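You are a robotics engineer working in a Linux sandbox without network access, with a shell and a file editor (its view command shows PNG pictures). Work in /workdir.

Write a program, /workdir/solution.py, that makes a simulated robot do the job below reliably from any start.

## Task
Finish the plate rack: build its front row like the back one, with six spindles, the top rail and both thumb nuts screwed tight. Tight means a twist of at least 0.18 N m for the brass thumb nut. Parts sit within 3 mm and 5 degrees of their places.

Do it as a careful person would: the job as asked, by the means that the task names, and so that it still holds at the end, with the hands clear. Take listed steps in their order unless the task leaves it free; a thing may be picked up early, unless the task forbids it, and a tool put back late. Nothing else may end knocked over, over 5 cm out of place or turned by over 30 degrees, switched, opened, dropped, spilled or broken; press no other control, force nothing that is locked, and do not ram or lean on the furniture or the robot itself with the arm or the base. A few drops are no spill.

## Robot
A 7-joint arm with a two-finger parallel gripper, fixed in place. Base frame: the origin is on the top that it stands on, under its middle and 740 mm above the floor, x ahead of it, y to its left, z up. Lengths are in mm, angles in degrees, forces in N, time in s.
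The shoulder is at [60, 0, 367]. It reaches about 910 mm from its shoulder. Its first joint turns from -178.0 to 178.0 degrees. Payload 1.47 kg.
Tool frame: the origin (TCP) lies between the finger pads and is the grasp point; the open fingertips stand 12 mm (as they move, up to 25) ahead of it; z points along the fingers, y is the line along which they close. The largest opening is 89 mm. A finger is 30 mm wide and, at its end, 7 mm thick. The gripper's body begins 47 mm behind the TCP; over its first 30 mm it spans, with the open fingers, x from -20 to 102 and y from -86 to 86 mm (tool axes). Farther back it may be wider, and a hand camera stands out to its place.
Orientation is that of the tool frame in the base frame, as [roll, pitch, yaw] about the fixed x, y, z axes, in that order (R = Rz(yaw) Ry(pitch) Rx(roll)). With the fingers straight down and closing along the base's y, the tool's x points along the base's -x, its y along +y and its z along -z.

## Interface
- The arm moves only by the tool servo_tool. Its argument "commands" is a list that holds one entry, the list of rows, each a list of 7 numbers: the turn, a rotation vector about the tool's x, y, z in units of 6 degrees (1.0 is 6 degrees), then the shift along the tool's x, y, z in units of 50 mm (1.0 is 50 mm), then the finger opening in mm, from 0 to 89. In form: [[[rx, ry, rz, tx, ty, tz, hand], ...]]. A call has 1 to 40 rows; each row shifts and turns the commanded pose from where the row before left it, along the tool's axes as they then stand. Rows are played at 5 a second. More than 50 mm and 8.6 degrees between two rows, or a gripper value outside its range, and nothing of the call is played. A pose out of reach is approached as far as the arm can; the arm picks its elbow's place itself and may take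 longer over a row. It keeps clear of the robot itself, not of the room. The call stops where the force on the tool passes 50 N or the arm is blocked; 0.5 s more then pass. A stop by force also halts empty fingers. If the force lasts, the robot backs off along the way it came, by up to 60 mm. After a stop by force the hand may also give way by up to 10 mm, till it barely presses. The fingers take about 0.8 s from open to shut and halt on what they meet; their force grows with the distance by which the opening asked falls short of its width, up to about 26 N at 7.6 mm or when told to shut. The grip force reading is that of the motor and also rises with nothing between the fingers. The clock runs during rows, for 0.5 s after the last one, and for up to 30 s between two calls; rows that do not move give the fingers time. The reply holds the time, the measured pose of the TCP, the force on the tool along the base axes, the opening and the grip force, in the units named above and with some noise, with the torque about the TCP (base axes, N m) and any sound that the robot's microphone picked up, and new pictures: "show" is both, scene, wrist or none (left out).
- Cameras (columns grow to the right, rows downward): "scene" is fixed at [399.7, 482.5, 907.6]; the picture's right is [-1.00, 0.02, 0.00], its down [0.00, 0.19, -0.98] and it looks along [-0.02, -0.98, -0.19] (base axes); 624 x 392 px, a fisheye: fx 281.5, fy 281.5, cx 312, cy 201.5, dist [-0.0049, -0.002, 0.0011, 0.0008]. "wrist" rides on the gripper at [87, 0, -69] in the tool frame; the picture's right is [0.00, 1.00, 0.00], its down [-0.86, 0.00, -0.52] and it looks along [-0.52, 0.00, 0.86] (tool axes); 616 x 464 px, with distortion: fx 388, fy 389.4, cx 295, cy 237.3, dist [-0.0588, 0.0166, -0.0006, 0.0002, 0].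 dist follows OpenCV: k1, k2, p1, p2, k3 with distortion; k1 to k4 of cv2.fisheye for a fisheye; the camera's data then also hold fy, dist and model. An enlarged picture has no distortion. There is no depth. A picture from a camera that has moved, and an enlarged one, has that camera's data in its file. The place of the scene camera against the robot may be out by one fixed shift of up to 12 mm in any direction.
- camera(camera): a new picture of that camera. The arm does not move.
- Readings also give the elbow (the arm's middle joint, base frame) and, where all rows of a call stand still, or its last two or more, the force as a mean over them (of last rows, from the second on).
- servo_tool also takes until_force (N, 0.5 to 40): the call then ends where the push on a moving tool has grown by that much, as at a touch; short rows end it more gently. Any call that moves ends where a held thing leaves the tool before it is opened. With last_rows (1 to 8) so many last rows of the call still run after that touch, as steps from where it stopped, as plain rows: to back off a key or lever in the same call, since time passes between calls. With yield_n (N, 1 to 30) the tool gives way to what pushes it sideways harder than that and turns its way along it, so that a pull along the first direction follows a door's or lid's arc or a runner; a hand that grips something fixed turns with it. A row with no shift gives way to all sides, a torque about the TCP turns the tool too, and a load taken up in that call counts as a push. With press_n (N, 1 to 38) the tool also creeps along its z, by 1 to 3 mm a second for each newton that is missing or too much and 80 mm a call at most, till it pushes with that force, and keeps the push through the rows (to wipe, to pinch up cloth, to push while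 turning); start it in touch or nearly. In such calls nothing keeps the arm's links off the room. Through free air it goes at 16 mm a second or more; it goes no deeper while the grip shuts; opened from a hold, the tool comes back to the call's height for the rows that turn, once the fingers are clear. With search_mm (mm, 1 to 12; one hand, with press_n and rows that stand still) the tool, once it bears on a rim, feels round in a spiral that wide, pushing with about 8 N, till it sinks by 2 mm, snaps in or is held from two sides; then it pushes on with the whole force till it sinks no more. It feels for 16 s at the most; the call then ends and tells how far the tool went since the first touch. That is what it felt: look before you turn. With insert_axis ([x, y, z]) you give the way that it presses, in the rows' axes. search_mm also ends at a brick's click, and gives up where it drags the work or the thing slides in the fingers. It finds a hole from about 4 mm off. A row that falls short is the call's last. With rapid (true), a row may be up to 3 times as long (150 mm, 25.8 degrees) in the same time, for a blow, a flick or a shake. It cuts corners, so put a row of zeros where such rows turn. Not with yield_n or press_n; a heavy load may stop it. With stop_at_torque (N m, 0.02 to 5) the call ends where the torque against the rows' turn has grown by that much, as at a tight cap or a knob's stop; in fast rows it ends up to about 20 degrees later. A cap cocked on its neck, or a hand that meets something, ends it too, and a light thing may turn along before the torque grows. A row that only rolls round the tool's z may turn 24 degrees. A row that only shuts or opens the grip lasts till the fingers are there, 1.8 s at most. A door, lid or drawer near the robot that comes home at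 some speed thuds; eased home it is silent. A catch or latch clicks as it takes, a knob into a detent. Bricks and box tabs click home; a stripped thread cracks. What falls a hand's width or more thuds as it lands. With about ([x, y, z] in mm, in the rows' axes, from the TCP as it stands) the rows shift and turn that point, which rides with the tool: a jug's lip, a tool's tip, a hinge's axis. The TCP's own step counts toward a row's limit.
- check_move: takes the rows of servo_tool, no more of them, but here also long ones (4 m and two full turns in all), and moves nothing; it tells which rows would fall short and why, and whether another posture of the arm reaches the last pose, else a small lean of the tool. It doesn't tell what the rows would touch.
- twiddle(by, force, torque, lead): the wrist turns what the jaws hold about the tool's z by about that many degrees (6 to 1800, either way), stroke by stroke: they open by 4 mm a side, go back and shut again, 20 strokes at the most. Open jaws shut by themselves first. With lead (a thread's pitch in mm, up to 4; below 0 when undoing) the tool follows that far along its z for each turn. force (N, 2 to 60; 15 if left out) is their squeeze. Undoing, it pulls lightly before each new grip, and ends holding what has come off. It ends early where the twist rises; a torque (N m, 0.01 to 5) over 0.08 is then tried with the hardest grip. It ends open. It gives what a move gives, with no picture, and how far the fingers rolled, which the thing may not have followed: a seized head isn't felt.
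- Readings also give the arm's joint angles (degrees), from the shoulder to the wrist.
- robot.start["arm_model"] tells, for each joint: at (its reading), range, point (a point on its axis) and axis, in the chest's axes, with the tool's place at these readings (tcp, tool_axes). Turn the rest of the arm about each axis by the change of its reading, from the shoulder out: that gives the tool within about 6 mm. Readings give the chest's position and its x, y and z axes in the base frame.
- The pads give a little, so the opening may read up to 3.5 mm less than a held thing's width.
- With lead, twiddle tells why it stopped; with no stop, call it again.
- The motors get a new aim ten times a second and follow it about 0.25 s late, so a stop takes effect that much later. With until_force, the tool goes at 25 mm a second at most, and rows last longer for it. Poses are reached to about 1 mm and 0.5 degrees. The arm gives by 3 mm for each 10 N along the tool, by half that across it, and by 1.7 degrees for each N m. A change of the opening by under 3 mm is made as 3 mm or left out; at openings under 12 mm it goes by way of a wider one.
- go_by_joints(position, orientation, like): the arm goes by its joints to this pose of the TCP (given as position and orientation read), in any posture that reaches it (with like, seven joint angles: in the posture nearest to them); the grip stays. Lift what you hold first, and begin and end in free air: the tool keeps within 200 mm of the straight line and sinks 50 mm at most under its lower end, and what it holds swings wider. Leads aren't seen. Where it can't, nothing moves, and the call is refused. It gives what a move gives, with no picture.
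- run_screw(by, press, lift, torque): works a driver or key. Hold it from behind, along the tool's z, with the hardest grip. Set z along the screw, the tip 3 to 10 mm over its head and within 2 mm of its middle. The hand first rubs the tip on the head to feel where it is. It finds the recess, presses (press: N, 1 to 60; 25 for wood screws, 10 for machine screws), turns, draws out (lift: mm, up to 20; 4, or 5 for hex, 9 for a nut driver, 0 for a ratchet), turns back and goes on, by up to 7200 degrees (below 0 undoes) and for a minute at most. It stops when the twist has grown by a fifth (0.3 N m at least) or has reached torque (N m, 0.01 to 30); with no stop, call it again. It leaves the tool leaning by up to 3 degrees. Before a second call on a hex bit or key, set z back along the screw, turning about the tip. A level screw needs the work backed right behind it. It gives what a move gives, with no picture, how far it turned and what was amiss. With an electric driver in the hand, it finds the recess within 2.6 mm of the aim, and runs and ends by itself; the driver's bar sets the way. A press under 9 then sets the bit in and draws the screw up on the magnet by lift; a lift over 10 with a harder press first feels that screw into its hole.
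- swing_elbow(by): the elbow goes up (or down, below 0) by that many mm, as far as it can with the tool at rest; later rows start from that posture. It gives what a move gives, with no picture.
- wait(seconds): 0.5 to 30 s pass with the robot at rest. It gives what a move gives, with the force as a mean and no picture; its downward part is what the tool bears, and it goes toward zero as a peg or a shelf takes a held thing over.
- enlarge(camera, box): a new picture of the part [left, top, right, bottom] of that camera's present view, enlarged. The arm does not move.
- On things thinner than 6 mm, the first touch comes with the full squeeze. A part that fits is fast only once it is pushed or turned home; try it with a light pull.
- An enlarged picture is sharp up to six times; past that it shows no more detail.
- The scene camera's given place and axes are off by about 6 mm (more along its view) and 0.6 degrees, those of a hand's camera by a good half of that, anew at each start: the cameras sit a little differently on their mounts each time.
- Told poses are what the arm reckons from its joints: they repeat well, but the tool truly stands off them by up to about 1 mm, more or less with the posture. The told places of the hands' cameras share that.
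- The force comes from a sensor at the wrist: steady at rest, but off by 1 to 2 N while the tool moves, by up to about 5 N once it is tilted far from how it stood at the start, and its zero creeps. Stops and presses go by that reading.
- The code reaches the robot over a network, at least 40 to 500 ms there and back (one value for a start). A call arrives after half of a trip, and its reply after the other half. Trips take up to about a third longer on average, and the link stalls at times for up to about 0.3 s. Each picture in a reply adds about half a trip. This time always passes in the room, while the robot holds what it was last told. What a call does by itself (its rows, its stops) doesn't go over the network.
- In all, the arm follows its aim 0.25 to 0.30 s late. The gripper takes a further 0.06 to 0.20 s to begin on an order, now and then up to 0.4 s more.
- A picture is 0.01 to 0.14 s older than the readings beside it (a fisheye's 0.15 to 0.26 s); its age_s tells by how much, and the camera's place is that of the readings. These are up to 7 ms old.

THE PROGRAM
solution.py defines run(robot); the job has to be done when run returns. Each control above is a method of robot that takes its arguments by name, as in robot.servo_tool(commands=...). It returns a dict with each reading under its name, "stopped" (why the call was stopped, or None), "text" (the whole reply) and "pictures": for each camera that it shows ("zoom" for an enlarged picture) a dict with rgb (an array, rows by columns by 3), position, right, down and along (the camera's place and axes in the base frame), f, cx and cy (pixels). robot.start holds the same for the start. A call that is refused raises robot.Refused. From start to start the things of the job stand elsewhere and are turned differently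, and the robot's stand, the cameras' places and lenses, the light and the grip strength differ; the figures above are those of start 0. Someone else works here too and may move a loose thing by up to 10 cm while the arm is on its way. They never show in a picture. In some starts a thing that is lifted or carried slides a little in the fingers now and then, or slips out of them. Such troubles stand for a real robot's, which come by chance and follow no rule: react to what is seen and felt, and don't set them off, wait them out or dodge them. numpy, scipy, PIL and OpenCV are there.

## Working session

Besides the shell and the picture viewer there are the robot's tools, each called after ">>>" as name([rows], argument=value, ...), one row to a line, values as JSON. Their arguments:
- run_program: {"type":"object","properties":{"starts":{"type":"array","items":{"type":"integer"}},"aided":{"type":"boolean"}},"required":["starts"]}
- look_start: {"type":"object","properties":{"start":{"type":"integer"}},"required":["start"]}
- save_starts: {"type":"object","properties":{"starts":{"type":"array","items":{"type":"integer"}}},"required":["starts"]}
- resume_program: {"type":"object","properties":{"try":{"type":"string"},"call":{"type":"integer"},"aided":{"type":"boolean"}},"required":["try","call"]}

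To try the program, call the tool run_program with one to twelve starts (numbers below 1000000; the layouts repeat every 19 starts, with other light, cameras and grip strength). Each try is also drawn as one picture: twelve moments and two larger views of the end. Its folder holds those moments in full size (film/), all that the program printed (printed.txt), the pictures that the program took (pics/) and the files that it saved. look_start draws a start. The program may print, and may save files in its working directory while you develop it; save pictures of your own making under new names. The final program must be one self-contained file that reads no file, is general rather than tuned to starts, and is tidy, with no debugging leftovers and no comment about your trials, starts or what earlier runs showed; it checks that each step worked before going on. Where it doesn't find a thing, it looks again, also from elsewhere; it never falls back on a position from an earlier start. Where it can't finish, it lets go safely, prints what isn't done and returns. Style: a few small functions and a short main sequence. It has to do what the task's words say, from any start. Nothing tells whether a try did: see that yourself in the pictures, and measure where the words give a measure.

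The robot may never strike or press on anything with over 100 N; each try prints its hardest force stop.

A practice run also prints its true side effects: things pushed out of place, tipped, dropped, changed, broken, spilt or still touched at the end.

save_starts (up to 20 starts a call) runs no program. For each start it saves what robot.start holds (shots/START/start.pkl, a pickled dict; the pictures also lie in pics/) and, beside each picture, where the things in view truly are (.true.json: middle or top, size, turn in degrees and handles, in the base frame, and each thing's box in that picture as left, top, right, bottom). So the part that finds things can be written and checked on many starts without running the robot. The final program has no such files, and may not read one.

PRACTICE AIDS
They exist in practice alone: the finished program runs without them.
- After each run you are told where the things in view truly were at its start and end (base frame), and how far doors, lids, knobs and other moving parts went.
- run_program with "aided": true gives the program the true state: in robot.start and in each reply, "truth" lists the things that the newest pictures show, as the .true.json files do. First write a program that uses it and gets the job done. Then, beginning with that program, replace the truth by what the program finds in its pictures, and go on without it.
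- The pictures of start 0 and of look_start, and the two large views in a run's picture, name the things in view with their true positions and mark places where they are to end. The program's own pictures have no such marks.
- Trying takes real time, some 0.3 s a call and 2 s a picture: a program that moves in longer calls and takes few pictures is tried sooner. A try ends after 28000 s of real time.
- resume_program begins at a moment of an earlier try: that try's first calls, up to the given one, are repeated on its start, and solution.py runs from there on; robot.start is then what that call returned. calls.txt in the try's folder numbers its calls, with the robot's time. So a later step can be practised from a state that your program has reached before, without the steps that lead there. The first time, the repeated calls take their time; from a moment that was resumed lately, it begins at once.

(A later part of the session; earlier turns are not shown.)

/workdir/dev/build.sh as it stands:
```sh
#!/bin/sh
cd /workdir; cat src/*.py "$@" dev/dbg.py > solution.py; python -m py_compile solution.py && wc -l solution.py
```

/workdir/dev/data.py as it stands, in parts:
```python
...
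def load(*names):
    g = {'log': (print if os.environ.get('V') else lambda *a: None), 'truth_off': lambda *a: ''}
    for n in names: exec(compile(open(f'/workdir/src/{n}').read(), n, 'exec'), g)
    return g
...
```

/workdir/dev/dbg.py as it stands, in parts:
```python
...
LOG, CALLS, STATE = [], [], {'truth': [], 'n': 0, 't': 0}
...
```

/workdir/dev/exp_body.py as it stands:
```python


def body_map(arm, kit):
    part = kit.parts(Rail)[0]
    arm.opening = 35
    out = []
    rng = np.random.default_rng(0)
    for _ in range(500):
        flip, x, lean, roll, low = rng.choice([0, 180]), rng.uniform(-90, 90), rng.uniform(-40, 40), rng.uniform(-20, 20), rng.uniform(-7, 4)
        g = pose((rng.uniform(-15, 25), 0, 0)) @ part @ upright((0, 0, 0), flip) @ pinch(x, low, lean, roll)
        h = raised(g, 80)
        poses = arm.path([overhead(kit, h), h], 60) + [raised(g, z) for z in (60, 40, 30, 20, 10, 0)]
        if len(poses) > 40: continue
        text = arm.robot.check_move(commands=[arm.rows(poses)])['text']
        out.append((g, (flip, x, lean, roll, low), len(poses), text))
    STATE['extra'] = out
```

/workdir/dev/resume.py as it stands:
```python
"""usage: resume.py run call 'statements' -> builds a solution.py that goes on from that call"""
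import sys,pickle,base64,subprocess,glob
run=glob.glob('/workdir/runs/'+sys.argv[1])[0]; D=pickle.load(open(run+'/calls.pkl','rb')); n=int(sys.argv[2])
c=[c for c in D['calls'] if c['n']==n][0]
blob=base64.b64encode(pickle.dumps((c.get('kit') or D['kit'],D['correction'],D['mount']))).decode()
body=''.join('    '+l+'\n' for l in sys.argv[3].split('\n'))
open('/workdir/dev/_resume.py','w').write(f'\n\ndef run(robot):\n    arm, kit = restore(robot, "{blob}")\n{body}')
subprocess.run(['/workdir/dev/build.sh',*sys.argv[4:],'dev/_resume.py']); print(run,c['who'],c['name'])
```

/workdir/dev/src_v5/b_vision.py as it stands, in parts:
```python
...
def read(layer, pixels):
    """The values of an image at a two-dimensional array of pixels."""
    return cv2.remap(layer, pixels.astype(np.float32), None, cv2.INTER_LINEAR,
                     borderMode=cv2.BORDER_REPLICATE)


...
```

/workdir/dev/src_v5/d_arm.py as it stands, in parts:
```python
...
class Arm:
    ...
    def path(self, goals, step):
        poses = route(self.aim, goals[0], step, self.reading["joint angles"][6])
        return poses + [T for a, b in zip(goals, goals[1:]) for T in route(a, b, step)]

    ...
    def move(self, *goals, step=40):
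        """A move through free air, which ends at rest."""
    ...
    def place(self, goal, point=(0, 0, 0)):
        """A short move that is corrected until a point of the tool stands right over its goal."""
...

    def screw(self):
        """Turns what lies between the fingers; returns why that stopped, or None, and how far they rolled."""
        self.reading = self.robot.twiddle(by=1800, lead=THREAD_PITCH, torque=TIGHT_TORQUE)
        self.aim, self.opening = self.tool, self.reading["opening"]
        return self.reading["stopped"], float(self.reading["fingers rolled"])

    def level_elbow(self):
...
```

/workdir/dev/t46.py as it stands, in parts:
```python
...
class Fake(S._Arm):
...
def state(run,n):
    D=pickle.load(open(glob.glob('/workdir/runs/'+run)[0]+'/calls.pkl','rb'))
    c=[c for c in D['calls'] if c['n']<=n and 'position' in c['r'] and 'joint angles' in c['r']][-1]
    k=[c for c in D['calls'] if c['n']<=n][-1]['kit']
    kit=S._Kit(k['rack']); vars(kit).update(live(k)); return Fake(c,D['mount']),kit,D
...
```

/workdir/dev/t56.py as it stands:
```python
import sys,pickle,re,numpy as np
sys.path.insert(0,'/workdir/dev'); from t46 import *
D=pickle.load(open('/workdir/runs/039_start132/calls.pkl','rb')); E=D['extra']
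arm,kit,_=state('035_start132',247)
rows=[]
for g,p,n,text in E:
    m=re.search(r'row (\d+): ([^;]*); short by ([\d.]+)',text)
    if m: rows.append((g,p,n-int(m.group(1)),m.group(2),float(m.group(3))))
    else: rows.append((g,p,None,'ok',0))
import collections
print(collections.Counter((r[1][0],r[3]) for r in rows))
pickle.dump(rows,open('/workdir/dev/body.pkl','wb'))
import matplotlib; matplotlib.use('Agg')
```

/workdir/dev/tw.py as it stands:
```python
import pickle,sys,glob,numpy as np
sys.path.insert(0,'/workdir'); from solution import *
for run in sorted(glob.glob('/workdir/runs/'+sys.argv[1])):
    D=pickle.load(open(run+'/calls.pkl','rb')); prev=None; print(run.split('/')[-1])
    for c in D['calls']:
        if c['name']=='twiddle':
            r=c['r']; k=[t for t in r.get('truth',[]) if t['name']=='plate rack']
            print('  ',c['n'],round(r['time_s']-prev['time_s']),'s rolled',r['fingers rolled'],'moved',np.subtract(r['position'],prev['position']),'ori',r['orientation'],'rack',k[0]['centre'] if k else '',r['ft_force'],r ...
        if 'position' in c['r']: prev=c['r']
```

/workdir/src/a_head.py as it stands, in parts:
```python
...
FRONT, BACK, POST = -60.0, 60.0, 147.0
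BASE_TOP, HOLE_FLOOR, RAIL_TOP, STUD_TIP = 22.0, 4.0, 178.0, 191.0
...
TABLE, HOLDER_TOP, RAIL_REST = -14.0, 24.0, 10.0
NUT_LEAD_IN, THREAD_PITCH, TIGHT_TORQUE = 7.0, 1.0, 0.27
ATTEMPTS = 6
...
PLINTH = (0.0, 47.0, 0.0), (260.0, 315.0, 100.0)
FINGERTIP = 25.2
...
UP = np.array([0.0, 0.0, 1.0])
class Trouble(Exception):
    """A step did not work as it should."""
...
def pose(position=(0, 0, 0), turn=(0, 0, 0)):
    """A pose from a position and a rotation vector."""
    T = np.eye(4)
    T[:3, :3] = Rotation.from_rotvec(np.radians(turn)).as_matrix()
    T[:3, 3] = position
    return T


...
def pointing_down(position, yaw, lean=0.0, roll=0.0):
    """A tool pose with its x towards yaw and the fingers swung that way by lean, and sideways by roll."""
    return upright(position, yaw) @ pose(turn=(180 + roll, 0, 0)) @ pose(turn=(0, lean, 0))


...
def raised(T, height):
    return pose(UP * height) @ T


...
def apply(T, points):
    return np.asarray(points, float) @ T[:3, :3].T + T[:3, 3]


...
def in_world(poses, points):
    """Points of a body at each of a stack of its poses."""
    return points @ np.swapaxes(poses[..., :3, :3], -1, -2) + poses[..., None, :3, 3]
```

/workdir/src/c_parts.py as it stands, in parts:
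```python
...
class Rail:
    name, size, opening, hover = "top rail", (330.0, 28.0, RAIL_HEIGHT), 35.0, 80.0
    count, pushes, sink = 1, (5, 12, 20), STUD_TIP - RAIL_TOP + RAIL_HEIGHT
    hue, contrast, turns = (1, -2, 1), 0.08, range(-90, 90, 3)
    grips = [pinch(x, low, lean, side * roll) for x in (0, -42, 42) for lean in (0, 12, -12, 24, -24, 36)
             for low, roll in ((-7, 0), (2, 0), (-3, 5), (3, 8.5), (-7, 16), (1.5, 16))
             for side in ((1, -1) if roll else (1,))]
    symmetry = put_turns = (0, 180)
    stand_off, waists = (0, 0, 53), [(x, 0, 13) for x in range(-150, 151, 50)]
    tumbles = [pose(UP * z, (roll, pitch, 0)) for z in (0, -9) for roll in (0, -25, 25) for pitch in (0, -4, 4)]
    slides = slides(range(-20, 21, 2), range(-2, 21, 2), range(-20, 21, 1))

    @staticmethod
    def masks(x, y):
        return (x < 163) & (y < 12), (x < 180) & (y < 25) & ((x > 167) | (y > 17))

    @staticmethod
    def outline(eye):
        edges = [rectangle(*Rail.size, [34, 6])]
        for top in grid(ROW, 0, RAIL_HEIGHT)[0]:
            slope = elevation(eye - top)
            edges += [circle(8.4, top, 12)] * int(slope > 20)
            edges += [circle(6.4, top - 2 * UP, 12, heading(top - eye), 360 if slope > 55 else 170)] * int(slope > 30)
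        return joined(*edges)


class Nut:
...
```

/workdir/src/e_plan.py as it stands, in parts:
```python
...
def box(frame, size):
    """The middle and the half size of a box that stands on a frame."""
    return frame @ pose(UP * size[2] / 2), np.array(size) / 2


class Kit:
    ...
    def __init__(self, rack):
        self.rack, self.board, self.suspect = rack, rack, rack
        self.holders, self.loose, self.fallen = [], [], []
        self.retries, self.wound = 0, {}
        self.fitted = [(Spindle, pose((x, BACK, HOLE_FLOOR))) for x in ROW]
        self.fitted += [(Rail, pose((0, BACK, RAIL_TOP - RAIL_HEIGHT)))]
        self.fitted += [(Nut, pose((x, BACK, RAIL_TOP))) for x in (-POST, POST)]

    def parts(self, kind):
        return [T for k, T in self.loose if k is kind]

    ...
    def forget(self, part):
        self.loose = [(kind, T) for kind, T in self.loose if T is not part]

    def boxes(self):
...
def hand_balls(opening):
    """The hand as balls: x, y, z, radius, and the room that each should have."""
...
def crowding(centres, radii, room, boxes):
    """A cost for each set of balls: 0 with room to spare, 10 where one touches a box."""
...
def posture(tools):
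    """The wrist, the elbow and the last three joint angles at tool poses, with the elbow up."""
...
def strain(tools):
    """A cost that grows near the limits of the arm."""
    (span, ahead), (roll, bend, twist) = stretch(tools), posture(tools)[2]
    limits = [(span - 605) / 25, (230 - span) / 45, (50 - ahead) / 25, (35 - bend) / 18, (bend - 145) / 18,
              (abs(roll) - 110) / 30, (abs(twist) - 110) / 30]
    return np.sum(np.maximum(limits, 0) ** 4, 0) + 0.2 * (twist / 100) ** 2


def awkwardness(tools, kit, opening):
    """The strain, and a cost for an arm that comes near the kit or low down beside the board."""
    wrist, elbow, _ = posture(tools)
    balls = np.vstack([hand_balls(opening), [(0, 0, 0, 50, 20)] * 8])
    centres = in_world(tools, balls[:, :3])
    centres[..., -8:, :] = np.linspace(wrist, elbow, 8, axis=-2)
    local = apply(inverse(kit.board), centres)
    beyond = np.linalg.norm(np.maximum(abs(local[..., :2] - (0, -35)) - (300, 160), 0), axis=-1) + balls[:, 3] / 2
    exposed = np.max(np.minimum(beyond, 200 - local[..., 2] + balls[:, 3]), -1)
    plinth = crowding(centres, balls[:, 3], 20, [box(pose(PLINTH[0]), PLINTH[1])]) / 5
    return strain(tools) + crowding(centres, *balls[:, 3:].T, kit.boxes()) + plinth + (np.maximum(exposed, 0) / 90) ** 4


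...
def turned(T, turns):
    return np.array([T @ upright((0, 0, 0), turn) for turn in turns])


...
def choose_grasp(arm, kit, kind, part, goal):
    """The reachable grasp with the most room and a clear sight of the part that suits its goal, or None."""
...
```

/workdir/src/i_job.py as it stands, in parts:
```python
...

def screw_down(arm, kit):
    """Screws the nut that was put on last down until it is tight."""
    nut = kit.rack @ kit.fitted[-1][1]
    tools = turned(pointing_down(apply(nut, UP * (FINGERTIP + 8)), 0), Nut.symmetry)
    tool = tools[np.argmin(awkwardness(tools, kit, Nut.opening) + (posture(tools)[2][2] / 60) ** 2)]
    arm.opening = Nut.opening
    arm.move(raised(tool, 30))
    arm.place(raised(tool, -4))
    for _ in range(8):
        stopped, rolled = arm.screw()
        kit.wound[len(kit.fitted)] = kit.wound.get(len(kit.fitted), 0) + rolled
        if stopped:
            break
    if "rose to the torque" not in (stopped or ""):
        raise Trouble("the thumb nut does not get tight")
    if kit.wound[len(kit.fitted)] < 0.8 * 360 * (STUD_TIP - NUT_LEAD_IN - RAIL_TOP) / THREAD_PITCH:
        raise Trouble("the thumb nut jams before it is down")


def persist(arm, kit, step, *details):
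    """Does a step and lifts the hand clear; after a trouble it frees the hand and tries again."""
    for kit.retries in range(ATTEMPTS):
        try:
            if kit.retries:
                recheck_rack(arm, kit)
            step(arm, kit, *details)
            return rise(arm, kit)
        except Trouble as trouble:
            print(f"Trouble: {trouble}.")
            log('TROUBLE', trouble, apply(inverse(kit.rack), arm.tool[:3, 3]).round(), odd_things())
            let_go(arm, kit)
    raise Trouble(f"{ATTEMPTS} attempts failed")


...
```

```bash
cd /workdir; export OMP_NUM_THREADS=1; python - <<'E'
import pickle,glob,re,collections,numpy as np
L=collections.defaultdict(dict)
for run in sorted(glob.glob('runs/*')):
    s=int(run.split('start')[1])
    try: D=pickle.load(open(run+'/calls.pkl','rb'))
    except Exception: continue
    for c in D['calls'][:30]:
        ts=[t for t in (c['r'].get('truth') or []) if t['name']=='walnut top rail' and t['centre'][2] in range(20,170)]
        if ts: L[s%19][s]=(np.round(ts[0]['centre']).astype(int).tolist(),ts[0]['yaw']); break
for k in sorted(L): print(k,L[k])
E
```

```text
0 {0: ([729, 77, 153], 90.0), 19: ([729, 77, 153], 90.0), 38: ([729, 77, 153], 90.0), 57: ([729, 77, 153], 90.0), 114: ([729, 77, 153], 90.0), 133: ([729, 77, 153], 90.0)}
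1 {1: ([717, 89, 153], 91.0), 20: ([717, 89, 153], 91.0), 39: ([717, 89, 153], 91.0), 134: ([717, 89, 153], 91.0)}
2 {2: ([203, 161, 33], -92.0), 21: ([203, 161, 33], -92.0), 40: ([203, 161, 33], -92.0), 116: ([203, 161, 33], -92.0)}
3 {3: ([196, 435, 33], -93.0), 22: ([196, 435, 33], -93.0)}
4 {4: ([738, 182, 153], 91.0), 23: ([738, 182, 153], 91.0), 42: ([738, 182, 153], 91.0)}
5 {5: ([401, -176, 33], 180.0), 24: ([401, -176, 33], 180.0), 43: ([401, -176, 33], 180.0), 100: ([401, -176, 33], 180.0), 119: ([401, -176, 33], 180.0)}
6 {6: ([196, 407, 33], -90.0), 25: ([196, 407, 33], -90.0), 101: ([196, 407, 33], -90.0)}
7 {7: ([205, 358, 33], -87.0), 26: ([205, 358, 33], -87.0), 102: ([205, 358, 33], -87.0)}
8 {8: ([195, 109, 33], -89.0), 27: ([195, 109, 33], -89.0), 46: ([195, 109, 33], -89.0), 103: ([195, 109, 33], -89.0), 122: ([195, 109, 33], -89.0)}
9 {9: ([423, -222, 33], -177.0), 28: ([423, -222, 33], -177.0), 47: ([423, -222, 33], -177.0), 104: ([423, -222, 33], -177.0), 123: ([423, -222, 33], -177.0)}
10 {29: ([183, 420, 33], -87.0), 124: ([183, 420, 33], -87.0)}
11 {11: ([422, -203, 33], -178.0), 30: ([422, -203, 33], -178.0), 125: ([422, -203, 33], -178.0)}
12 {12: ([737, 79, 153], 87.0), 31: ([737, 79, 153], 87.0), 107: ([690, 76, 143], 87.0), 126: ([737, 79, 153], 87.0)}
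13 {13: ([477, 109, 33], -134.0), 32: ([477, 109, 33], -134.0), 51: ([477, 109, 33], -134.0), 108: ([477, 109, 33], -134.0), 127: ([477, 109, 33], -134.0)}
14 {33: ([466, -162, 33], -179.0), 128: ([466, -162, 33], -179.0)}
15 {34: ([740, 79, 153], 87.0), 53: ([740, 79, 153], 87.0), 110: ([740, 79, 153], 87.0), 129: ([740, 79, 153], 87.0)}
16 {16: ([439, 177, 33], -135.0), 35: ([439, 177, 33], -135.0), 111: ([439, 177, 33], -135.0), 130: ([439, 177, 33], -135.0)}
17 {17: ([259, 415, 33], -89.0), 36: ([259, 415, 33], -89.0), 112: ([259, 415, 33], -89.0), 131: ([259, 415, 33], -89.0)}
18 {18: ([189, 157, 33], -89.0), 37: ([189, 157, 33], -89.0), 56: ([189, 157, 33], -89.0), 132: ([189, 157, 33], -89.0)}
```

```bash
cd /workdir; export OMP_NUM_THREADS=1; cp -r src dev/src_v6; python - <<'E'
import re
def sub(f,a,b):
    s=open(f).read(); assert s.count(a)==1,(f,a,s.count(a)); open(f,'w').write(s.replace(a,b))
sub('src/e_plan.py','''    plinth = crowding(centres, balls[:, 3], 20, [box(pose(PLINTH[0]), PLINTH[1])]) / 5
    return strain(tools) + crowding(centres, *balls[:, 3:].T, kit.boxes()) + plinth + (np.maximum(exposed, 0) / 90) ** 4
''','''    plinth, axis = [box(pose(PLINTH[0]), PLINTH[1])], in_world(tools, np.outer((-29, -70, -110), UP))
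    return (strain(tools) + crowding(centres, *balls[:, 3:].T, kit.boxes()) + (np.maximum(exposed, 0) / 90) ** 4
            + crowding(centres, balls[:, 3], 20, plinth) / 5 + crowding(axis, 70, 30, plinth) / 3)
''')
sub('src/c_parts.py','for x in (0, -42, 42) for lean in (0, 12, -12, 24, -24, 36)','for x in (0, -42, 42, -58, 58) for lean in range(-36, 37, 12)')
E
dev/build.sh; cat > dev/t58.py <<'E'
import sys,pickle,numpy as np,time
sys.path.insert(0,'/workdir/dev'); from t46 import *
arm,kit,_=state('035_start132',247)
plinth=[box(pose(PLINTH[0]),PLINTH[1])]
def gap(T):
    c=in_world(T,np.outer((-29,-70,-110),UP)); m,h=plinth[0]
    return np.linalg.norm(np.maximum(abs(c-m[:3,3])-h,0),axis=-1).min()-70
class F(Fake):
    def can_reach(s,goals): return Fake.can_reach(s,goals) and gap(goals[-1])>0
arm.__class__=F
import copy
base=copy.deepcopy(kit)
for dx,dy in [(0,0),(6,-48),(14,4),(0,-30),(0,-110),(-5,0),(10,-110),(0,-200),(-10,50)]:
    kit=copy.deepcopy(base); M=pose((dx,dy,0))
    kit.rack=M@kit.rack; kit.board=M@kit.board; kit.holders=[M@T for T in kit.holders]; kit.loose=[(k,M@T) for k,T in kit.loose]
    part=kit.parts(Rail)[0]; kit.forget(part); S.LOG.clear(); t=time.time()
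    g=choose_grasp(arm,kit,Rail,part,kit.rack@pose((0,FRONT,160)))
    print(part[:2,3].round(), None if g is None else (S.LOG[-1][7:], gap(g).round(1)), round(time.time()-t,1))
E
python dev/t58.py
```

```text
1653 solution.py
[188. 156.] ('option top rail 0 8.08 r 262.0 lean -36.0 roll -0.0 at [-58.  -0.   2.] span 344.0 [-16.  49.  -6.]', np.float64(0.8)) 0.2
[194. 108.] ('option top rail 0 7.51 r 182.0 lean -24.0 roll -9.0 at [-0.  1. 13.] span 219.0 [-21.  31. -25.]', np.float64(2.0)) 0.2
[202. 160.] ('option top rail 0 3.71 r 223.0 lean -24.0 roll -5.0 at [-0. -0.  5.] span 257.0 [-19.  32. -18.]', np.float64(6.1)) 0.3
[188. 126.] None 0.6
[188.  46.] None 0.4
[183. 156.] ('option top rail 4 12.36 r 262.0 lean -36.0 roll -9.0 at [-58.   1.  16.] span 351.0 [ -9.  53. -19.]', np.float64(2.9)) 0.3
[198.  46.] ('option top rail 0 6.96 r 153.0 lean -36.0 roll -5.0 at [ 0. -0.  8.] span 220.0 [-38.  37.  -9.]', np.float64(1.7)) 0.2
[188. -44.] ('option top rail 6 13.13 r 177.0 lean -35.0 roll 9.0 at [58.  1. 16.] span 258.0 [21. 43. 18.]', np.float64(0.7)) 0.3
[178. 206.] ('option top rail 0 3.02 r 284.0 lean -24.0 roll -0.0 at [-42.   0.  -1.] span 317.0 [-14.  36.  -8.]', np.float64(11.2)) 0.2
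```

```bash
cd /workdir; export OMP_NUM_THREADS=1; python - <<'E'
def sub(f,a,b):
    s=open(f).read(); assert s.count(a)==1,(f,a,s.count(a)); open(f,'w').write(s.replace(a,b))
sub('src/a_head.py','NUT_LEAD_IN, THREAD_PITCH, TIGHT_TORQUE = 7.0, 1.0, 0.27','NUT_LEAD_IN, THREAD_PITCH = 7.0, 1.0\nTIGHT_TORQUE, FINAL_TORQUE = 0.2, 0.34')
sub('src/d_arm.py','''    def screw(self):
        """Turns what lies between the fingers; returns why that stopped, or None, and how far they rolled."""
        self.reading = self.robot.twiddle(by=1800, lead=THREAD_PITCH, torque=TIGHT_TORQUE)
        self.aim, self.opening = self.tool, self.reading["opening"]
        return self.reading["stopped"], float(self.reading["fingers rolled"])
''','''    def screw(self, angle, torque):
        """Turns what lies between the fingers; tells whether it reached the torque, and how far they rolled."""
        self.reading = self.robot.twiddle(by=angle, lead=THREAD_PITCH, torque=torque)
        self.aim, self.opening = self.tool, self.reading["opening"]
        return "rose to the torque" in (self.reading["stopped"] or ""), float(self.reading["fingers rolled"])
''')
s=open('src/i_job.py').read()
a=s.index('def screw_down'); b=s.index('def persist')
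s=s[:a]+'''def screw_down(arm, kit):
    """Screws the nut that was put on last down until it is tight, and then gives it a firm last twist."""
    nut, travel = kit.rack @ kit.fitted[-1][1], STUD_TIP - NUT_LEAD_IN - RAIL_TOP
    tools = turned(pointing_down(apply(nut, UP * (FINGERTIP + 4)), 0), Nut.symmetry)
    tool = tools[np.argmin(awkwardness(raised(tools, 4), kit, Nut.opening) + (posture(tools)[2][2] / 60) ** 2)]
    arm.opening = Nut.opening
    arm.move(raised(tool, 34))
    for _ in range(6):
        arm.place(raised(tool, -min(kit.wound, travel)))
        tight, rolled = arm.screw(1800, TIGHT_TORQUE)
        kit.wound += rolled / 360 * THREAD_PITCH
        if tight:
            break
    else:
        raise Trouble("the thumb nut does not get tight")
    if kit.wound < 0.8 * travel:
        raise Trouble("the thumb nut jams before it is down")
    arm.place(raised(tool, -travel))
    arm.screw(240, FINAL_TORQUE)
    kit.wound = 0.0


'''+s[b:]
open('src/i_job.py','w').write(s)
sub('src/e_plan.py','self.retries, self.wound = 0, {}','self.retries, self.wound = 0, 0.0')
E
python dev/resume.py '035_start132' 247 'kit.wound = 0.0
persist(arm, kit, put_on_top, Rail, pose((0, FRONT, RAIL_TOP - RAIL_HEIGHT)))
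for x in (-POST, POST):
    persist(arm, kit, put_on_top, Nut, pose((x, FRONT, STUD_TIP - NUT_LEAD_IN)))
    persist(arm, kit, screw_down)'
```

```text
1666 solution.py
/workdir/runs/035_start132 ['look', 'look_from', 'recheck_rack', 'put_on_top', 'persist'] camera
```

>>> resume_program(try="035_start132", call=247, aided=true)

```text
start 132: the program ran to its end; ended at 1084 s after 385 calls; force stops 1, the hardest at 50 N; side effects: none; picture: runs/040_start132/film.png
truly, at the start (base frame, mm): plate rack middle [344.0, 158.0, 111.0], turned -89.0 degrees; maple spindle middle [266.0, 398.0, 100.0], turned -89.0 degrees; maple spindle middle [336.0, 398.0, 100.0], turned -89.0 degrees; maple spindle middle [406.0, 399.0, 100.0], turned -89.0 degrees; maple spindle middle [271.0, -82.0, 100.0], turned -89.0 degrees; maple spindle middle [341.0, -82.0, 100.0], turned -89.0 degrees; maple spindle middle [411.0, -81.0, 100.0], turned -89.0 degrees; walnut top rail middle [189.0, 157.0, 33.0], turned -89.0 degrees; brass thumb nut middle [198.0, 412.0, 22.0], turned 54.0 degrees; brass thumb nut middle [196.0, -83.0, 22.0], turned -89.0 degrees; plate rack kit board middle [309.0, 158.0, 19.0], turned -89.0 degrees; cup hinge middle [520.0, 535.0, 22.0], turned -94.0 degrees; cup hinge middle [570.0, 533.0, 22.0], turned -88.0 degrees
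truly, at the end (base frame, mm): plate rack middle [253.0, 127.0, 111.0], turned -79.0 degrees; maple spindle middle [182.0, 177.0, 104.0], turned -91.0 degrees; maple spindle middle [190.0, 136.0, 104.0], turned -91.0 degrees; maple spindle middle [174.0, 218.0, 104.0], turned -80.0 degrees; maple spindle middle [206.0, 53.0, 104.0], turned -47.0 degrees; maple spindle middle [198.0, 95.0, 104.0], turned -36.0 degrees; maple spindle middle [214.0, 12.0, 104.0], turned -25.0 degrees; walnut top rail middle [214.0, 154.0, 45.0], turned -82.0 degrees; brass thumb nut middle [116.0, 388.0, 22.0], turned 61.0 degrees; brass thumb nut middle [173.0, -105.0, 22.0], turned -82.0 degrees; plate rack kit board middle [253.0, 148.0, 19.0], turned -82.0 degrees
Trouble: the top rail does not sit in its place.
Trouble: the arm was stopped: stopped in row 4: the force on the tool passed its limit at 50 N (the readings are from after the stop); the commanded pose is now the measured one.
Trouble: the fingers met something on their way to the top rail.
Trouble: the fingers met something on their way to the top rail.
Trouble: the fingers met something on their way to the top rail.
Trouble: the fingers met something on their way to the top rail.
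<run_path>.Trouble: 6 attempts failed
end 385 1083.7
```

```bash
cd /workdir; cut -c1-230 runs/040_start132/log.txt; python dev/tw.py '040*'
```

```text
[2 354s] recheck marks 6
[2 354s] recheck 6 0.04 [-0.   0.2 -0. ] [ 0.  0. -0.]
[4 354s] option top rail 1 8.16 r 263.0 lean -36.0 roll -5.0 at [-58.  -0.   8.] span 349.0 [-12.  51. -14.]
[8 363s] hover top rail 0.69 [-0.4 -0.4  0.3]
[15 377s] held top rail 0.74 [-16.    0.   -5.2] [-0.1 -5.2 -0. ] true-seen [ 0.2 17.4  7.1] tilt 0
[18 381s] held top rail 0.69 [ 0.  0. -0.] [-0.1 -0.  -0. ] true-seen [ 0.1 18.3  5.1] tilt 5
[21 387s] lowered top rail True 31.5 [-1.0, -0.4, 1.1]
[24 390s] held top rail 0.62 [ 0.4 -0.2  0. ] [-0.1  1.  -0. ] true-seen [-0.7 18.   0.2] tilt 0
[28 397s] lowered top rail True 30.5 [-0.7, -0.2, 0.4]
[31 400s] held top rail 0.47 [-0.2  0.2  0. ] [ 0.   0.1 -0. ] true-seen [ 0.4 17.7  1.6] tilt 0
[33 404s] lowered top rail True 30.1 [-0.9, 0.3, 0.7]
[36 407s] held top rail 0.98 [-15.7   0.1 -18.8] [ 0.1 -5.9 -0. ] true-seen [-0.4 34.4 20.8] tilt 0
[39 411s] held top rail 0.97 [0.1 0.1 0. ] [ 0.1  0.1 -0. ] true-seen [-0.4 35.7 17.6] tilt 5
[42 418s] lowered top rail True 15.9 [-0.8, -0.3, 0.5]
[43 420s] lowered top rail True 16.3 [-0.8, -1.1, 1.1]
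[44 424s] lowered top rail False -5.0 [-1.3, 4.9, 2.7]
[47 428s] held top rail 0.8 [ 16.1   0.9 -61.5] [ -0.2 -17.5  -0.1] true-seen [ 1.1 21.9 77.1] tilt 3
[50 433s] held top rail 0.78 [-0.  -0.1  0. ] [0. 0. 0.] true-seen [ 0.8 44.7 66.5] tilt 20
[54 445s] lowered top rail False -4.9 [-2.5, 1.1, 1.2]
[57 448s] held top rail 0.99 [-13.2  -0.2  31.7] [-0.   8.5  0.1] true-seen [ 0.6 55.8 29.9] tilt 15
[60 452s] held top rail 0.99 [-0.  0. -0.] [0. 0. 0.] true-seen [ 0.7 50.6 37.6] tilt 7
[63 462s] lowered top rail True 4.4 [-0.9, -0.2, -1.0]
[64 465s] lowered top rail True -1.2 [-0.8, -0.3, 0.8]
[67 469s] confirm top rail 0.26 [-0.5 -1.5  0.2] true-seen [  53.2   69.6 -136.6] tilt 180
[67 469s] TROUBLE the top rail does not sit in its place [-126.  -60.  288.] [('rail', [-68.0, -7.0, 33.0], -8, 180), ('nut', [-256.0, -143.0, 9.0], 143, 0), ('nut', [239.0, -149.0, 9.0], 0, 0)]
[70 476s] recheck marks 6
[70 476s] recheck 6 0.06 [ 1.6 -2.  -0. ] [0.  0.  0.7]
[72 478s] recheck marks 6
[72 478s] recheck 6 0.04 [ 0. -0. -0.] [ 0.  0. -0.]
[84 495s] search top rail [  -3. -153.    0.] 4 [[-68.0, -5.0, 33.0], [-69.0, -3.0, 25.0], [-59.0, -3.0, 17.0], [-54.0, -3.0, 9.0]]
[96 518s] fallen top rail 0.61 0.61 tilt 0.8 true-seen [0.7 1.3 0.5] tilt 180
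[97 524s] regrasp options 246 472
[98 524s] regrasp 5.5 5.5 5.4 leans [-30, -30] tip at [135.8   0.    8.5] rest [  -3.2 -153.1   10. ] 0 [-12.  50.  -8.]
[108 552s] lowered top rail True 13.1 [2.1, 0.4, -0.4]
[109 554s] lowered top rail True 12.3 [2.3, 0.0, -0.2]
[110 557s] lowered top rail True 6.8 [1.7, -0.4, 1.9]
[116 566s] lowered top rail True 26.4 [2.7, -0.4, -1.0]
[122 574s] lowered top rail True 27.9 [2.7, 0.4, -0.6]
[125 582s] lowered top rail True 6.4 [1.9, -0.2, -0.1]
[126 584s] lowered top rail True 5.4 [2.2, -0.3, -0.2]
[127 587s] lowered top rail True 5.5 [1.3, -0.3, 1.6]
[133 595s] lowered top rail True 27.3 [2.3, 0.2, -0.9]
[139 607s] lowered top rail True 6.7 [1.8, 0.3, 0.5]
[140 609s] lowered top rail True 5.6 [3.4, 0.8, 0.8]
[141 612s] lowered top rail True 5.9 [1.6, -0.4, 1.3]
[145 621s] lowered top rail True 4.9 [1.9, 0.0, 0.6]
[146 623s] lowered top rail True 4.6 [1.9, -0.5, 0.5]
[147 626s] lowered top rail True 5.1 [0.7, -0.7, 2.1]
[151 635s] lowered top rail True 6.6 [2.1, 0.0, 0.0]
[152 637s] lowered top rail True 5.0 [1.4, -0.2, 1.0]
[153 640s] lowered top rail True 3.2 [1.6, -0.7, 1.7]
[167 662s] search top rail [  -3. -153.    0.] 4 [[-6.0, -131.0, 33.0], [-6.0, -132.0, 25.0], [-9.0, -135.0, 17.0], [-9.0, -137.0, 9.0]]
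[179 685s] fallen top rail 0.61 0.61 tilt 3.9 true-seen [-0.   1.1  0.6] tilt 180
[182 685s] option top rail 2 7.01 r 269.0 lean -36.0 roll 0.0 at [-58.   0.   2.] span 339.0 [-22.  50.  -9.]
[185 685s] option top rail 2 7.01 r 269.0 lean -36.0 roll 0.0 at [-58.   0.   2.] span 339.0 [-22.  50.  -9.]
[187 698s]   ! servo_tool ['play', 'move', 'take'] stopped in row 4: the force on the tool passed its limit at 50 N (the readings are from af {} [199.1, 270.2, 189.4] 34.8 
[187 698s] TROUBLE the arm was stopped: stopped in row 4: the force on the tool passed its limit at 50 N (the readings are from after the stop); the commanded pose is now the measured one [-117. -140.  176.] [('spindle', [-24.0, -
[190 705s] recheck marks 0
[190 705s] recheck marks 6
[190 705s] recheck 6 0.06 [ 27.8 -88.5  -0. ] [0.  0.  9.9]
[192 707s] recheck marks 6
[192 707s] recheck 6 0.05 [ 0.2 -0.4 -0. ] [0. 0. 0.]
[204 724s] search top rail [-40. -35.   0.] 4 [[-40.0, -35.0, 33.0], [-41.0, -37.0, 25.0], [-44.0, -39.0, 17.0], [25.0, -37.0, 33.0]]
[218 750s] fallen top rail 0.61 0.61 tilt 2.5 true-seen [-0.   0.8  0.4] tilt 180
[219 756s] regrasp options 226 295
[220 756s] regrasp 5.3 5.3 5.3 leans [-15, -15] tip at [155.8   0.   -4.1] rest [-41.9 -57.8  10. ] 0 [-11.  29. -11.]
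[231 784s] lowered top rail True 12.4 [1.0, 0.2, 0.1]
[232 786s] lowered top rail True 9.9 [1.4, 0.3, -1.2]
[233 789s] lowered top rail False -0.9 [-1.4, 1.2, 12.8]
[237 799s] lowered top rail True 3.0 [0.7, -0.2, -1.2]
[238 801s] lowered top rail True 2.4 [0.5, 0.0, -0.9]
[252 822s] search top rail [-42. -58.   0.] 4 [[-34.0, -35.0, 33.0], [-35.0, -36.0, 25.0], [-35.0, -38.0, 17.0], [-40.0, -40.0, 9.0]]
[266 849s] fallen top rail 0.59 0.58 tilt 0.3 true-seen [0.3 1.3 0.4] tilt 180
[267 854s] regrasp options 191 268
[268 854s] regrasp 5.5 5.4 5.4 leans [-30, -30] tip at [146.   -1.4   6.2] rest [-41.9 -57.8  10. ] 0 [-22.  50.   9.]
[272 868s] touched 21.93379161063622
[272 868s] TROUBLE the fingers met something on their way to the top rail [-193.  -29.   72.] [('rail', [-35.0, -34.0, 32.0], -3, 180), ('nut', [-284.0, -84.0, 9.0], 140, 0), ('nut', [211.0, -123.0, 9.0], -3, 0)]
[275 875s] recheck marks 6
[275 875s] recheck 6 0.07 [ 0.1 -0.2 -0. ] [ 0.   0.  -0.2]
[277 877s] recheck marks 6
[277 877s] recheck 6 0.07 [-0.2 -0.  -0. ] [0. 0. 0.]
[289 893s] search top rail [-34. -34.   0.] 4 [[-34.0, -34.0, 33.0], [-34.0, -36.0, 25.0], [-35.0, -37.0, 17.0], [-41.0, -39.0, 9.0]]
[301 917s] fallen top rail 0.6 0.6 tilt 0.5 true-seen [0.3 1.3 0.4] tilt 180
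[302 923s] regrasp options 188 265
[303 923s] regrasp 5.5 5.4 5.4 leans [-30, -30] tip at [146.   -1.4   6.2] rest [-41.7 -57.7  10. ] 0 [-22.  50.   9.]
[307 936s] touched 21.936519504578428
[307 936s] TROUBLE the fingers met something on their way to the top rail [-192.  -30.   71.] [('rail', [-35.0, -34.0, 32.0], -3, 180), ('nut', [-283.0, -85.0, 9.0], 140, 0), ('nut', [212.0, -122.0, 9.0], -3, 0)]
[310 943s] recheck marks 6
[310 943s] recheck 6 0.07 [-0.  0. -0.] [ 0.  0. -0.]
[312 945s] recheck marks 6
[312 945s] recheck 6 0.06 [-0.1  0.  -0. ] [0. 0. 0.]
[324 961s] search top rail [-34. -34.   0.] 4 [[-34.0, -34.0, 33.0], [-35.0, -36.0, 25.0], [-34.0, -37.0, 17.0], [-41.0, -39.0, 9.0]]
[338 987s] fallen top rail 0.6 0.6 tilt 0.8 true-seen [-0.1  1.3  0.2] tilt 180
[339 993s] regrasp options 185 260
[340 993s] regrasp 5.4 5.4 5.4 leans [-30, -30] tip at [146.   -1.4   6.2] rest [-41.5 -57.8  10. ] 0 [-22.  50.   9.]
[347 1010s] touched 22.198932201003416
[347 1010s] TROUBLE the fingers met something on their way to the top rail [-193.  -29.   72.] [('rail', [-35.0, -34.0, 32.0], -3, 180), ('nut', [-283.0, -85.0, 9.0], 140, 0), ('nut', [212.0, -122.0, 9.0], -3, 0)]
[350 1017s] recheck marks 6
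[350 1017s] recheck 6 0.07 [ 0.4 -0.2 -0. ] [ 0.  0. -0.]
[352 1020s] recheck marks 6
[352 1020s] recheck 6 0.05 [-0.1  0.4 -0. ] [ 0.  0. -0.]
[364 1036s] search top rail [-34. -34.   0.] 4 [[-34.0, -34.0, 33.0], [-34.0, -36.0, 25.0], [-34.0, -37.0, 17.0], [-41.0, -39.0, 9.0]]
[378 1062s] fallen top rail 0.6 0.6 tilt 0.3 true-seen [-0.2  1.3  0.3] tilt 180
[379 1068s] regrasp options 191 268
[380 1068s] regrasp 5.4 5.4 5.4 leans [-30, -30] tip at [146.   -1.4   6.2] rest [-41.8 -57.9  10. ] 0 [-22.  50.   9.]
[384 1081s] touched 22.102789463907364
[384 1081s] TROUBLE the fingers met something on their way to the top rail [-192.  -29.   72.] [('rail', [-35.0, -33.0, 32.0], -3, 180), ('nut', [-283.0, -85.0, 9.0], 140, 0), ('nut', [211.0, -122.0, 9.0], -3, 0)]
[385 1084s] EXC Traceback (most recent call last):
  File "solution.py", line 1660, in run
    _run(spy)
    ~~~~^^^^^
  File "solution.py", line 1559, in run
    persist(arm, kit, put_on_top, Rail, pose((0, FRONT, RAIL_TOP - RAIL_HEIGHT)))
    ~~~~~~~^^^^^^^^^^^^^^^^^^^^^^^^^^^^^^^^^^^^^^^^^^^^^^^^^^^^^^^^^^^^^^^^^^^^^^
  File "solution.py", line 1534, in persist
    raise Trouble(f"{ATTEMPTS} attempts failed")
<run_path>.Trouble: 6 attempts failed

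040_start132
```

```bash
cd /workdir; export OMP_NUM_THREADS=1; sed -i 's/    arm.opening = 35/    arm.grip(35)/; s/range(500)/range(300)/' dev/exp_body.py; python dev/resume.py '035_start132' 247 'body_map(arm, kit)' dev/exp_body.py; grep -h 'option top' runs/*_start{18,37,56,8,27,46,122,2,21,40,116}/log.txt | cut -c1-150
```

```text
1678 solution.py
/workdir/runs/035_start132 ['look', 'look_from', 'recheck_rack', 'put_on_top', 'persist'] camera
[290 412s] option top rail 2.09 r 246.0 lean -24.0 roll 0.0 x -52.0 span 277.0 [-20.  32.  -7.]
[291 412s] option top rail 2.81 r 245.0 lean -24.0 roll 5.0 x -52.0 span 272.0 [-28.  32.   3.]
[292 412s] option top rail 2.86 r 246.0 lean -24.0 roll -5.0 x -52.0 span 283.0 [-13.  34. -17.]
[293 412s] option top rail 3.57 r 244.0 lean -24.0 roll 10.0 x -52.0 span 268.0 [-35.  32.  13.]
[294 412s] option top rail 4.88 r 247.0 lean -24.0 roll -10.0 x -52.0 span 293.0 [ -7.  37. -26.]
[295 412s] option top rail 6.14 r 242.0 lean -12.0 roll -5.0 x -47.0 span 232.0 [ -8.  17. -25.]
[296 412s] option top rail 6.25 r 213.0 lean -24.0 roll -10.0 x -10.0 span 258.0 [-11.  33. -27.]
[297 412s] option top rail 6.32 r 212.0 lean -24.0 roll -5.0 x -10.0 span 249.0 [-18.  30. -17.]
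[298 412s] option top rail 6.75 r 181.0 lean -24.0 roll -5.0 x 32.0 span 217.0 [-27.  27. -15.]
[299 412s] option top rail 6.88 r 183.0 lean -24.0 roll -10.0 x 32.0 span 226.0 [-18.  30. -26.]
[300 412s] option top rail 7.23 r 242.0 lean -12.0 roll 0.0 x -47.0 span 228.0 [-27.  15.  -7.]
[301 412s] option top rail 8.15 r 241.0 lean -12.0 roll 5.0 x -47.0 span 229.0 [-44.  16.  11.]
[302 412s] option top rail 8.55 r 240.0 lean -12.0 roll 10.0 x -47.0 span 232.0 [-57.  18.  25.]
[303 412s] option top rail 9.03 r 208.0 lean -12.0 roll -5.0 x -5.0 span 201.0 [-17.  14. -24.]
[304 412s] option top rail 9.26 r 238.0 lean -0.0 roll -10.0 x -42.0 span 223.0 [ 49.  12. -77.]
[305 412s] option top rail 10.02 r 238.0 lean 0.0 roll 10.0 x -42.0 span 223.0 [ 49.  12. 103.]
[306 412s] option top rail 11.35 r 243.0 lean -12.0 roll -10.0 x -47.0 span 244.0 [  4.  22. -39.]
[307 412s] option top rail 11.44 r 209.0 lean -12.0 roll -10.0 x -5.0 span 211.0 [ -1.  19. -40.]
[308 412s] option top rail 11.63 r 211.0 lean -24.0 roll 0.0 x -10.0 span 242.0 [-27.  28.  -5.]
[309 412s] option top rail 12.2 r 180.0 lean -24.0 roll 0.0 x 32.0 span 212.0 [-37.  25.  -2.]
[310 412s] option top rail 13.5 r 238.0 lean -0.0 roll -5.0 x -42.0 span 270.0 [ 30.   9. -50.]
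[311 412s] option top rail 13.71 r 205.0 lean -0.0 roll -10.0 x 0.0 span 203.0 [ 54.  10. -86.]
[312 412s] option top rail 14.22 r 205.0 lean 0.0 roll 10.0 x 0.0 span 203.0 [54. 10. 94.]
[313 412s] option top rail 14.51 r 209.0 lean 12.0 roll 10.0 x -5.0 span 211.0 [ -1.  19. 140.]
[314 412s] option top rail 15.24 r 238.0 lean 0.0 roll 5.0 x -42.0 span 270.0 [ 30.   9. 130.]
[315 412s] option top rail 15.35 r 183.0 lean 24.0 roll 10.0 x 32.0 span 226.0 [-18.  30. 154.]
[316 412s] option top rail 15.46 r 243.0 lean 12.0 roll 10.0 x -47.0 span 244.0 [  4.  22. 141.]
[317 412s] option top rail 15.65 r 247.0 lean 24.0 roll 10.0 x -52.0 span 293.0 [ -7.  37. 154.]
[318 412s] option top rail 15.72 r 213.0 lean 24.0 roll 10.0 x -10.0 span 258.0 [-11.  33. 153.]
[319 412s] option top rail 15.86 r 208.0 lean -12.0 roll 0.0 x -5.0 span 201.0 [-42.  12.  -1.]
[263 444s] option top rail 2.1 r 245.0 lean -24.0 roll 0.0 x -52.0 span 276.0 [-20.  32.  -7.]
[264 444s] option top rail 2.82 r 244.0 lean -24.0 roll 5.0 x -52.0 span 269.0 [-27.  33.   2.]
[265 444s] option top rail 2.89 r 246.0 lean -24.0 roll -5.0 x -52.0 span 281.0 [-13.  35. -17.]
[256 381s] option top rail 3.24 r 182.0 lean -24.0 roll -5.0 x -10.0 span 216.0 [-28.  27. -16.]
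[257 381s] option top rail 4.87 r 212.0 lean -24.0 roll -5.0 x -52.0 span 247.0 [-20.  30. -17.]
[258 381s] option top rail 5.06 r 184.0 lean -24.0 roll -10.0 x -10.0 span 226.0 [-19.  30. -27.]
[259 381s] option top rail 5.92 r 181.0 lean -24.0 roll 0.0 x -10.0 span 211.0 [-39.  25.  -3.]
[260 381s] option top rail 6.1 r 213.0 lean -24.0 roll -10.0 x -52.0 span 257.0 [-12.  33. -27.]
[261 381s] option top rail 6.67 r 160.0 lean -24.0 roll -10.0 x 32.0 span 200.0 [-30.  27. -25.]
[262 381s] option top rail 7.23 r 211.0 lean -24.0 roll 0.0 x -52.0 span 241.0 [-28.  28.  -6.]
[263 381s] option top rail 7.28 r 158.0 lean -24.0 roll -5.0 x 32.0 span 191.0 [-41.  25. -13.]
[264 381s] option top rail 7.58 r 208.0 lean -12.0 roll -5.0 x -47.0 span 200.0 [-18.  14. -25.]
[265 381s] option top rail 11.43 r 208.0 lean -12.0 roll 0.0 x -47.0 span 201.0 [-43.  12.  -2.]
[266 381s] option top rail 12.85 r 180.0 lean -24.0 roll 5.0 x -10.0 span 206.0 [-48.  26.   9.]
[267 381s] option top rail 12.99 r 184.0 lean 24.0 roll 10.0 x -10.0 span 226.0 [-19.  30. 153.]
[268 381s] option top rail 13.21 r 210.0 lean -12.0 roll -10.0 x -47.0 span 211.0 [ -2.  19. -41.]
[269 381s] option top rail 13.48 r 157.0 lean -24.0 roll 0.0 x 32.0 span 187.0 [-53.  24.   1.]
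[270 381s] option top rail 13.52 r 205.0 lean 0.0 roll -10.0 x -42.0 span 199.0 [ 53.  10. -87.]
[271 381s] option top rail 13.58 r 211.0 lean -24.0 roll 5.0 x -52.0 span 235.0 [-37.  28.   5.]
[272 381s] option top rail 13.98 r 205.0 lean -0.0 roll 10.0 x -42.0 span 199.0 [53. 10. 93.]
[273 381s] option top rail 14.18 r 160.0 lean 24.0 roll 10.0 x 32.0 span 200.0 [-30.  27. 155.]
[274 381s] option top rail 14.99 r 213.0 lean 24.0 roll 10.0 x -52.0 span 257.0 [-12.  33. 153.]
[275 381s] option top rail 15.07 r 179.0 lean -12.0 roll -5.0 x -5.0 span 176.0 [-35.  12. -20.]
[276 381s] option top rail 15.49 r 180.0 lean -12.0 roll -10.0 x -5.0 span 183.0 [-11.  16. -41.]
[277 381s] option top rail 16.01 r 210.0 lean 12.0 roll 10.0 x -47.0 span 211.0 [ -2.  19. 139.]
[278 381s] option top rail 16.31 r 208.0 lean 12.0 roll 5.0 x -47.0 span 200.0 [-18.  14. 155.]
[279 381s] option top rail 17.72 r 180.0 lean 12.0 roll 10.0 x -5.0 span 183.0 [-11.  16. 139.]
[280 381s] option top rail 19.3 r 207.0 lean -12.0 roll 5.0 x -47.0 span 207.0 [-60.  14.  15.]
[281 381s] option top rail 20.21 r 210.0 lean -24.0 roll 10.0 x -52.0 span 232.0 [-44.  29.  16.]
[282 381s] option top rail 20.41 r 182.0 lean 24.0 roll 5.0 x -10.0 span 216.0 [-28.  27. 164.]
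[283 381s] option top rail 20.63 r 204.0 lean 0.0 roll -5.0 x -42.0 span 279.0 [ 24.  10. -57.]
[284 381s] option top rail 21.15 r 217.0 lean 35.0 roll 10.0 x -57.0 span 306.0 [-15.  47. 159.]
[285 381s] option top rail 21.18 r 179.0 lean -24.0 roll 10.0 x -10.0 span 203.0 [-55.  27.  20.]
[190 337s] option top rail 0.83 r 202.0 lean -24.0 x -42.0 span 230.0 [-30.  28.  -6.]
[191 337s] option top rail 1.97 r 174.0 lean -24.0 x 0.0 span 201.0 [-41.  25.  -3.]
[192 337s] option top rail 6.61 r 202.0 lean -12.0 x -42.0 span 193.0 [-43.  13.  -4.]
[193 337s] option top rail 14.0 r 151.0 lean -24.0 x 42.0 span 178.0 [-56.  24.   1.]
[194 337s] option top rail 22.71 r 174.0 lean -12.0 x 0.0 span 181.0 [-61.  12.   1.]
[195 337s] option top rail 32.93 r 202.0 lean 24.0 x -42.0 span 230.0 [-30.  28. 174.]
[195 337s] option top rail 33.67 r 202.0 lean 0.0 x -42.0 span 287.0 [  0.   8. -43.]
[195 337s] option top rail 36.04 r 202.0 lean -0.0 x -42.0 span 287.0 [  0.   8. 137.]
[195 337s] option top rail 36.09 r 174.0 lean 24.0 x 0.0 span 201.0 [-41.  25. 177.]
[195 337s] option top rail 37.05 r 202.0 lean 12.0 x -42.0 span 193.0 [-43.  13. 176.]
[195 337s] option top rail 38.33 r 202.0 lean 36.0 x -42.0 span 276.0 [-25.  43. 175.]
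[195 337s] option top rail 39.7 r 174.0 lean 36.0 x 0.0 span 243.0 [-32.  39. 177.]
[260 381s] option top rail 2.52 r 182.0 lean -24.0 roll -5.0 x -10.0 span 214.0 [-28.  28. -16.]
[261 381s] option top rail 3.2 r 184.0 lean -24.0 roll -8.0 x -10.0 span 220.0 [-20.  31. -25.]
[361 573s] option top rail 1 5.08 r 184.0 lean -24.0 roll -8.0 at [ 0.  1. 13.] span 219.0 [-20.  31. -25.]
[228 300s] option top rail 1.16 r 222.0 lean -24.0 roll 0.0 x -10.0 span 252.0 [-26.  29.  -6.]
[229 300s] option top rail 1.42 r 223.0 lean -24.0 roll -5.0 x -10.0 span 259.0 [-18.  31. -17.]
[230 300s] option top rail 2.0 r 257.0 lean -24.0 roll 0.0 x -52.0 span 287.0 [-20.  33.  -8.]
```

>>> resume_program(try="035_start132", call=247, aided=true)

```text
start 132: the program ran to its end; ended at 438 s after 301 calls; force stops 0; side effects: none; picture: runs/041_start132/film.png
truly, at the start (base frame, mm): plate rack middle [344.0, 158.0, 111.0], turned -89.0 degrees; maple spindle middle [266.0, 398.0, 100.0], turned -89.0 degrees; maple spindle middle [336.0, 398.0, 100.0], turned -89.0 degrees; maple spindle middle [406.0, 399.0, 100.0], turned -89.0 degrees; maple spindle middle [271.0, -82.0, 100.0], turned -89.0 degrees; maple spindle middle [341.0, -82.0, 100.0], turned -89.0 degrees; maple spindle middle [411.0, -81.0, 100.0], turned -89.0 degrees; walnut top rail middle [189.0, 157.0, 33.0], turned -89.0 degrees; brass thumb nut middle [198.0, 412.0, 22.0], turned 54.0 degrees; brass thumb nut middle [196.0, -83.0, 22.0], turned -89.0 degrees; plate rack kit board middle [309.0, 158.0, 19.0], turned -89.0 degrees; cup hinge middle [520.0, 535.0, 22.0], turned -94.0 degrees; cup hinge middle [570.0, 533.0, 22.0], turned -88.0 degrees
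truly, at the end (base frame, mm): plate rack middle [344.0, 158.0, 111.0], turned -89.0 degrees; maple spindle middle [283.0, 220.0, 104.0], turned -104.0 degrees; maple spindle middle [283.0, 178.0, 104.0], turned -104.0 degrees; maple spindle middle [283.0, 262.0, 104.0], turned -90.0 degrees; maple spindle middle [284.0, 94.0, 104.0], turned -44.0 degrees; maple spindle middle [284.0, 136.0, 104.0], turned -45.0 degrees; maple spindle middle [284.0, 52.0, 104.0], turned -32.0 degrees; walnut top rail middle [189.0, 157.0, 33.0], turned -89.0 degrees; brass thumb nut middle [198.0, 412.0, 22.0], turned 54.0 degrees; brass thumb nut middle [196.0, -83.0, 22.0], turned -89.0 degrees; plate rack kit board middle [309.0, 158.0, 19.0], turned -89.0 degrees
end 301 354.3
```

```bash
cd /workdir; export OMP_NUM_THREADS=1; sed -i 's/039_start132/041_start132/' dev/t56.py; sed -i '/matplotlib/d' dev/t56.py; python dev/t56.py; python dev/t57.py
```

```text
Counter({(np.int64(180), "the arm would meet the robot's body"): 71, (np.int64(180), 'ok'): 61, (np.int64(0), "the arm would meet the robot's body"): 58, (np.int64(0), 'ok'): 54, (np.int64(180), 'joint 4 at its end (1 is at the shoulder)'): 18, (np.int64(0), 'joint 4 at its end (1 is at the shoulder)'): 11, (np.int64(0), 'joint 2, 4 at its end (1 is at the shoulder)'): 10, (np.int64(0), 'joint 4, 7 at its end (1 is at the shoulder)'): 8, (np.int64(180), 'joint 2, 4 at its end (1 is at the shoulder)'): 7, (np.int64(0), 'joint 2, 4, 7 at its end (1 is at the shoulder)'): 1, (np.int64(0), 'joint 7 at its end (1 is at the shoulder)'): 1})
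414 0.2222222222222222
[-87.  80. -26.   3.  44. -30.] 0.3452052439827037 0.8961352657004831
0 0.821256038647343
10 0.8260869565217391
15 0.7198067632850241
20 0.6521739130434783
25 0.5700483091787439
30 0.49033816425120774
40 0.34541062801932365
```

```bash
cd /workdir; export OMP_NUM_THREADS=1; python - <<'E'
import pickle,re
A=pickle.load(open('/workdir/runs/039_start132/calls.pkl','rb'))['extra']; B=pickle.load(open('/workdir/runs/041_start132/calls.pkl','rb'))['extra']
import collections
print(collections.Counter((('would' in a[3]),('would' in b[3])) for a,b in zip(A,B)))
E
python - <<'E'
import sys,pickle,numpy as np
sys.path.insert(0,'/workdir/dev'); from t46 import *
from scipy.optimize import differential_evolution
rows=pickle.load(open('/workdir/dev/body.pkl','rb'))
R=[r for r in rows if r[3]=='ok' or 'body' in r[3] and r[2]<=5]
T=np.array([r[0] for r in R]); y=np.array([r[3]!='ok' for r in R])*1
print(len(y),y.mean())
def dist(pts,P):
    c=in_world(T,pts); o=np.maximum(abs(c-np.array([0,P[1],P[0]/2]))-np.array([130,157.5,P[0]/2]),0); return np.linalg.norm(o,axis=-1)
def model(p):
    z0,r0,z1,w,r1,x1,h,yy=p
    a=dist(np.array([(0,0,z) for z in np.linspace(z0,-200,12)]),(h,yy)).min(1)-r0
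    b=dist(np.array([(x1,s*w,z1) for s in np.linspace(-1,1,5)]),(h,yy)).min(1)-r1
    return np.minimum(a,b)
def loss(p):
    d=model(p); return np.mean(np.log1p(np.exp(np.clip((2*y-1)*d/1,-30,30))))
for seed in (1,2):
  r=differential_evolution(loss,[(-120,30),(20,110),(-120,20),(0,90),(10,110),(-30,60),(80,160),(20,90)],seed=seed,maxiter=120,popsize=12)
  print(r.x.round(),r.fun,np.mean((model(r.x)<0)==y))
mid,half=box(pose(PLINTH[0]),PLINTH[1])
b=hand_balls(35); d=(dist(b[:,:3],(100,47))-b[:,3]).min(1)
for t in (0,5,10,15,20,25): print(t,np.mean((d<t)==y))
E
```

```text
Counter({(True, True): 185, (False, False): 73, (True, False): 42})
207 0.4444444444444444
[-83.  79. -50.  40.  24.  60.  99.  41.] 0.08815526881289451 0.9758454106280193
[-83.  79. -50.  40.  24.  60. 100.  41.] 0.088155167695872 0.9758454106280193
0 0.8502415458937198
5 0.9565217391304348
10 0.8840579710144928
15 0.821256038647343
20 0.7536231884057971
25 0.7053140096618358
```

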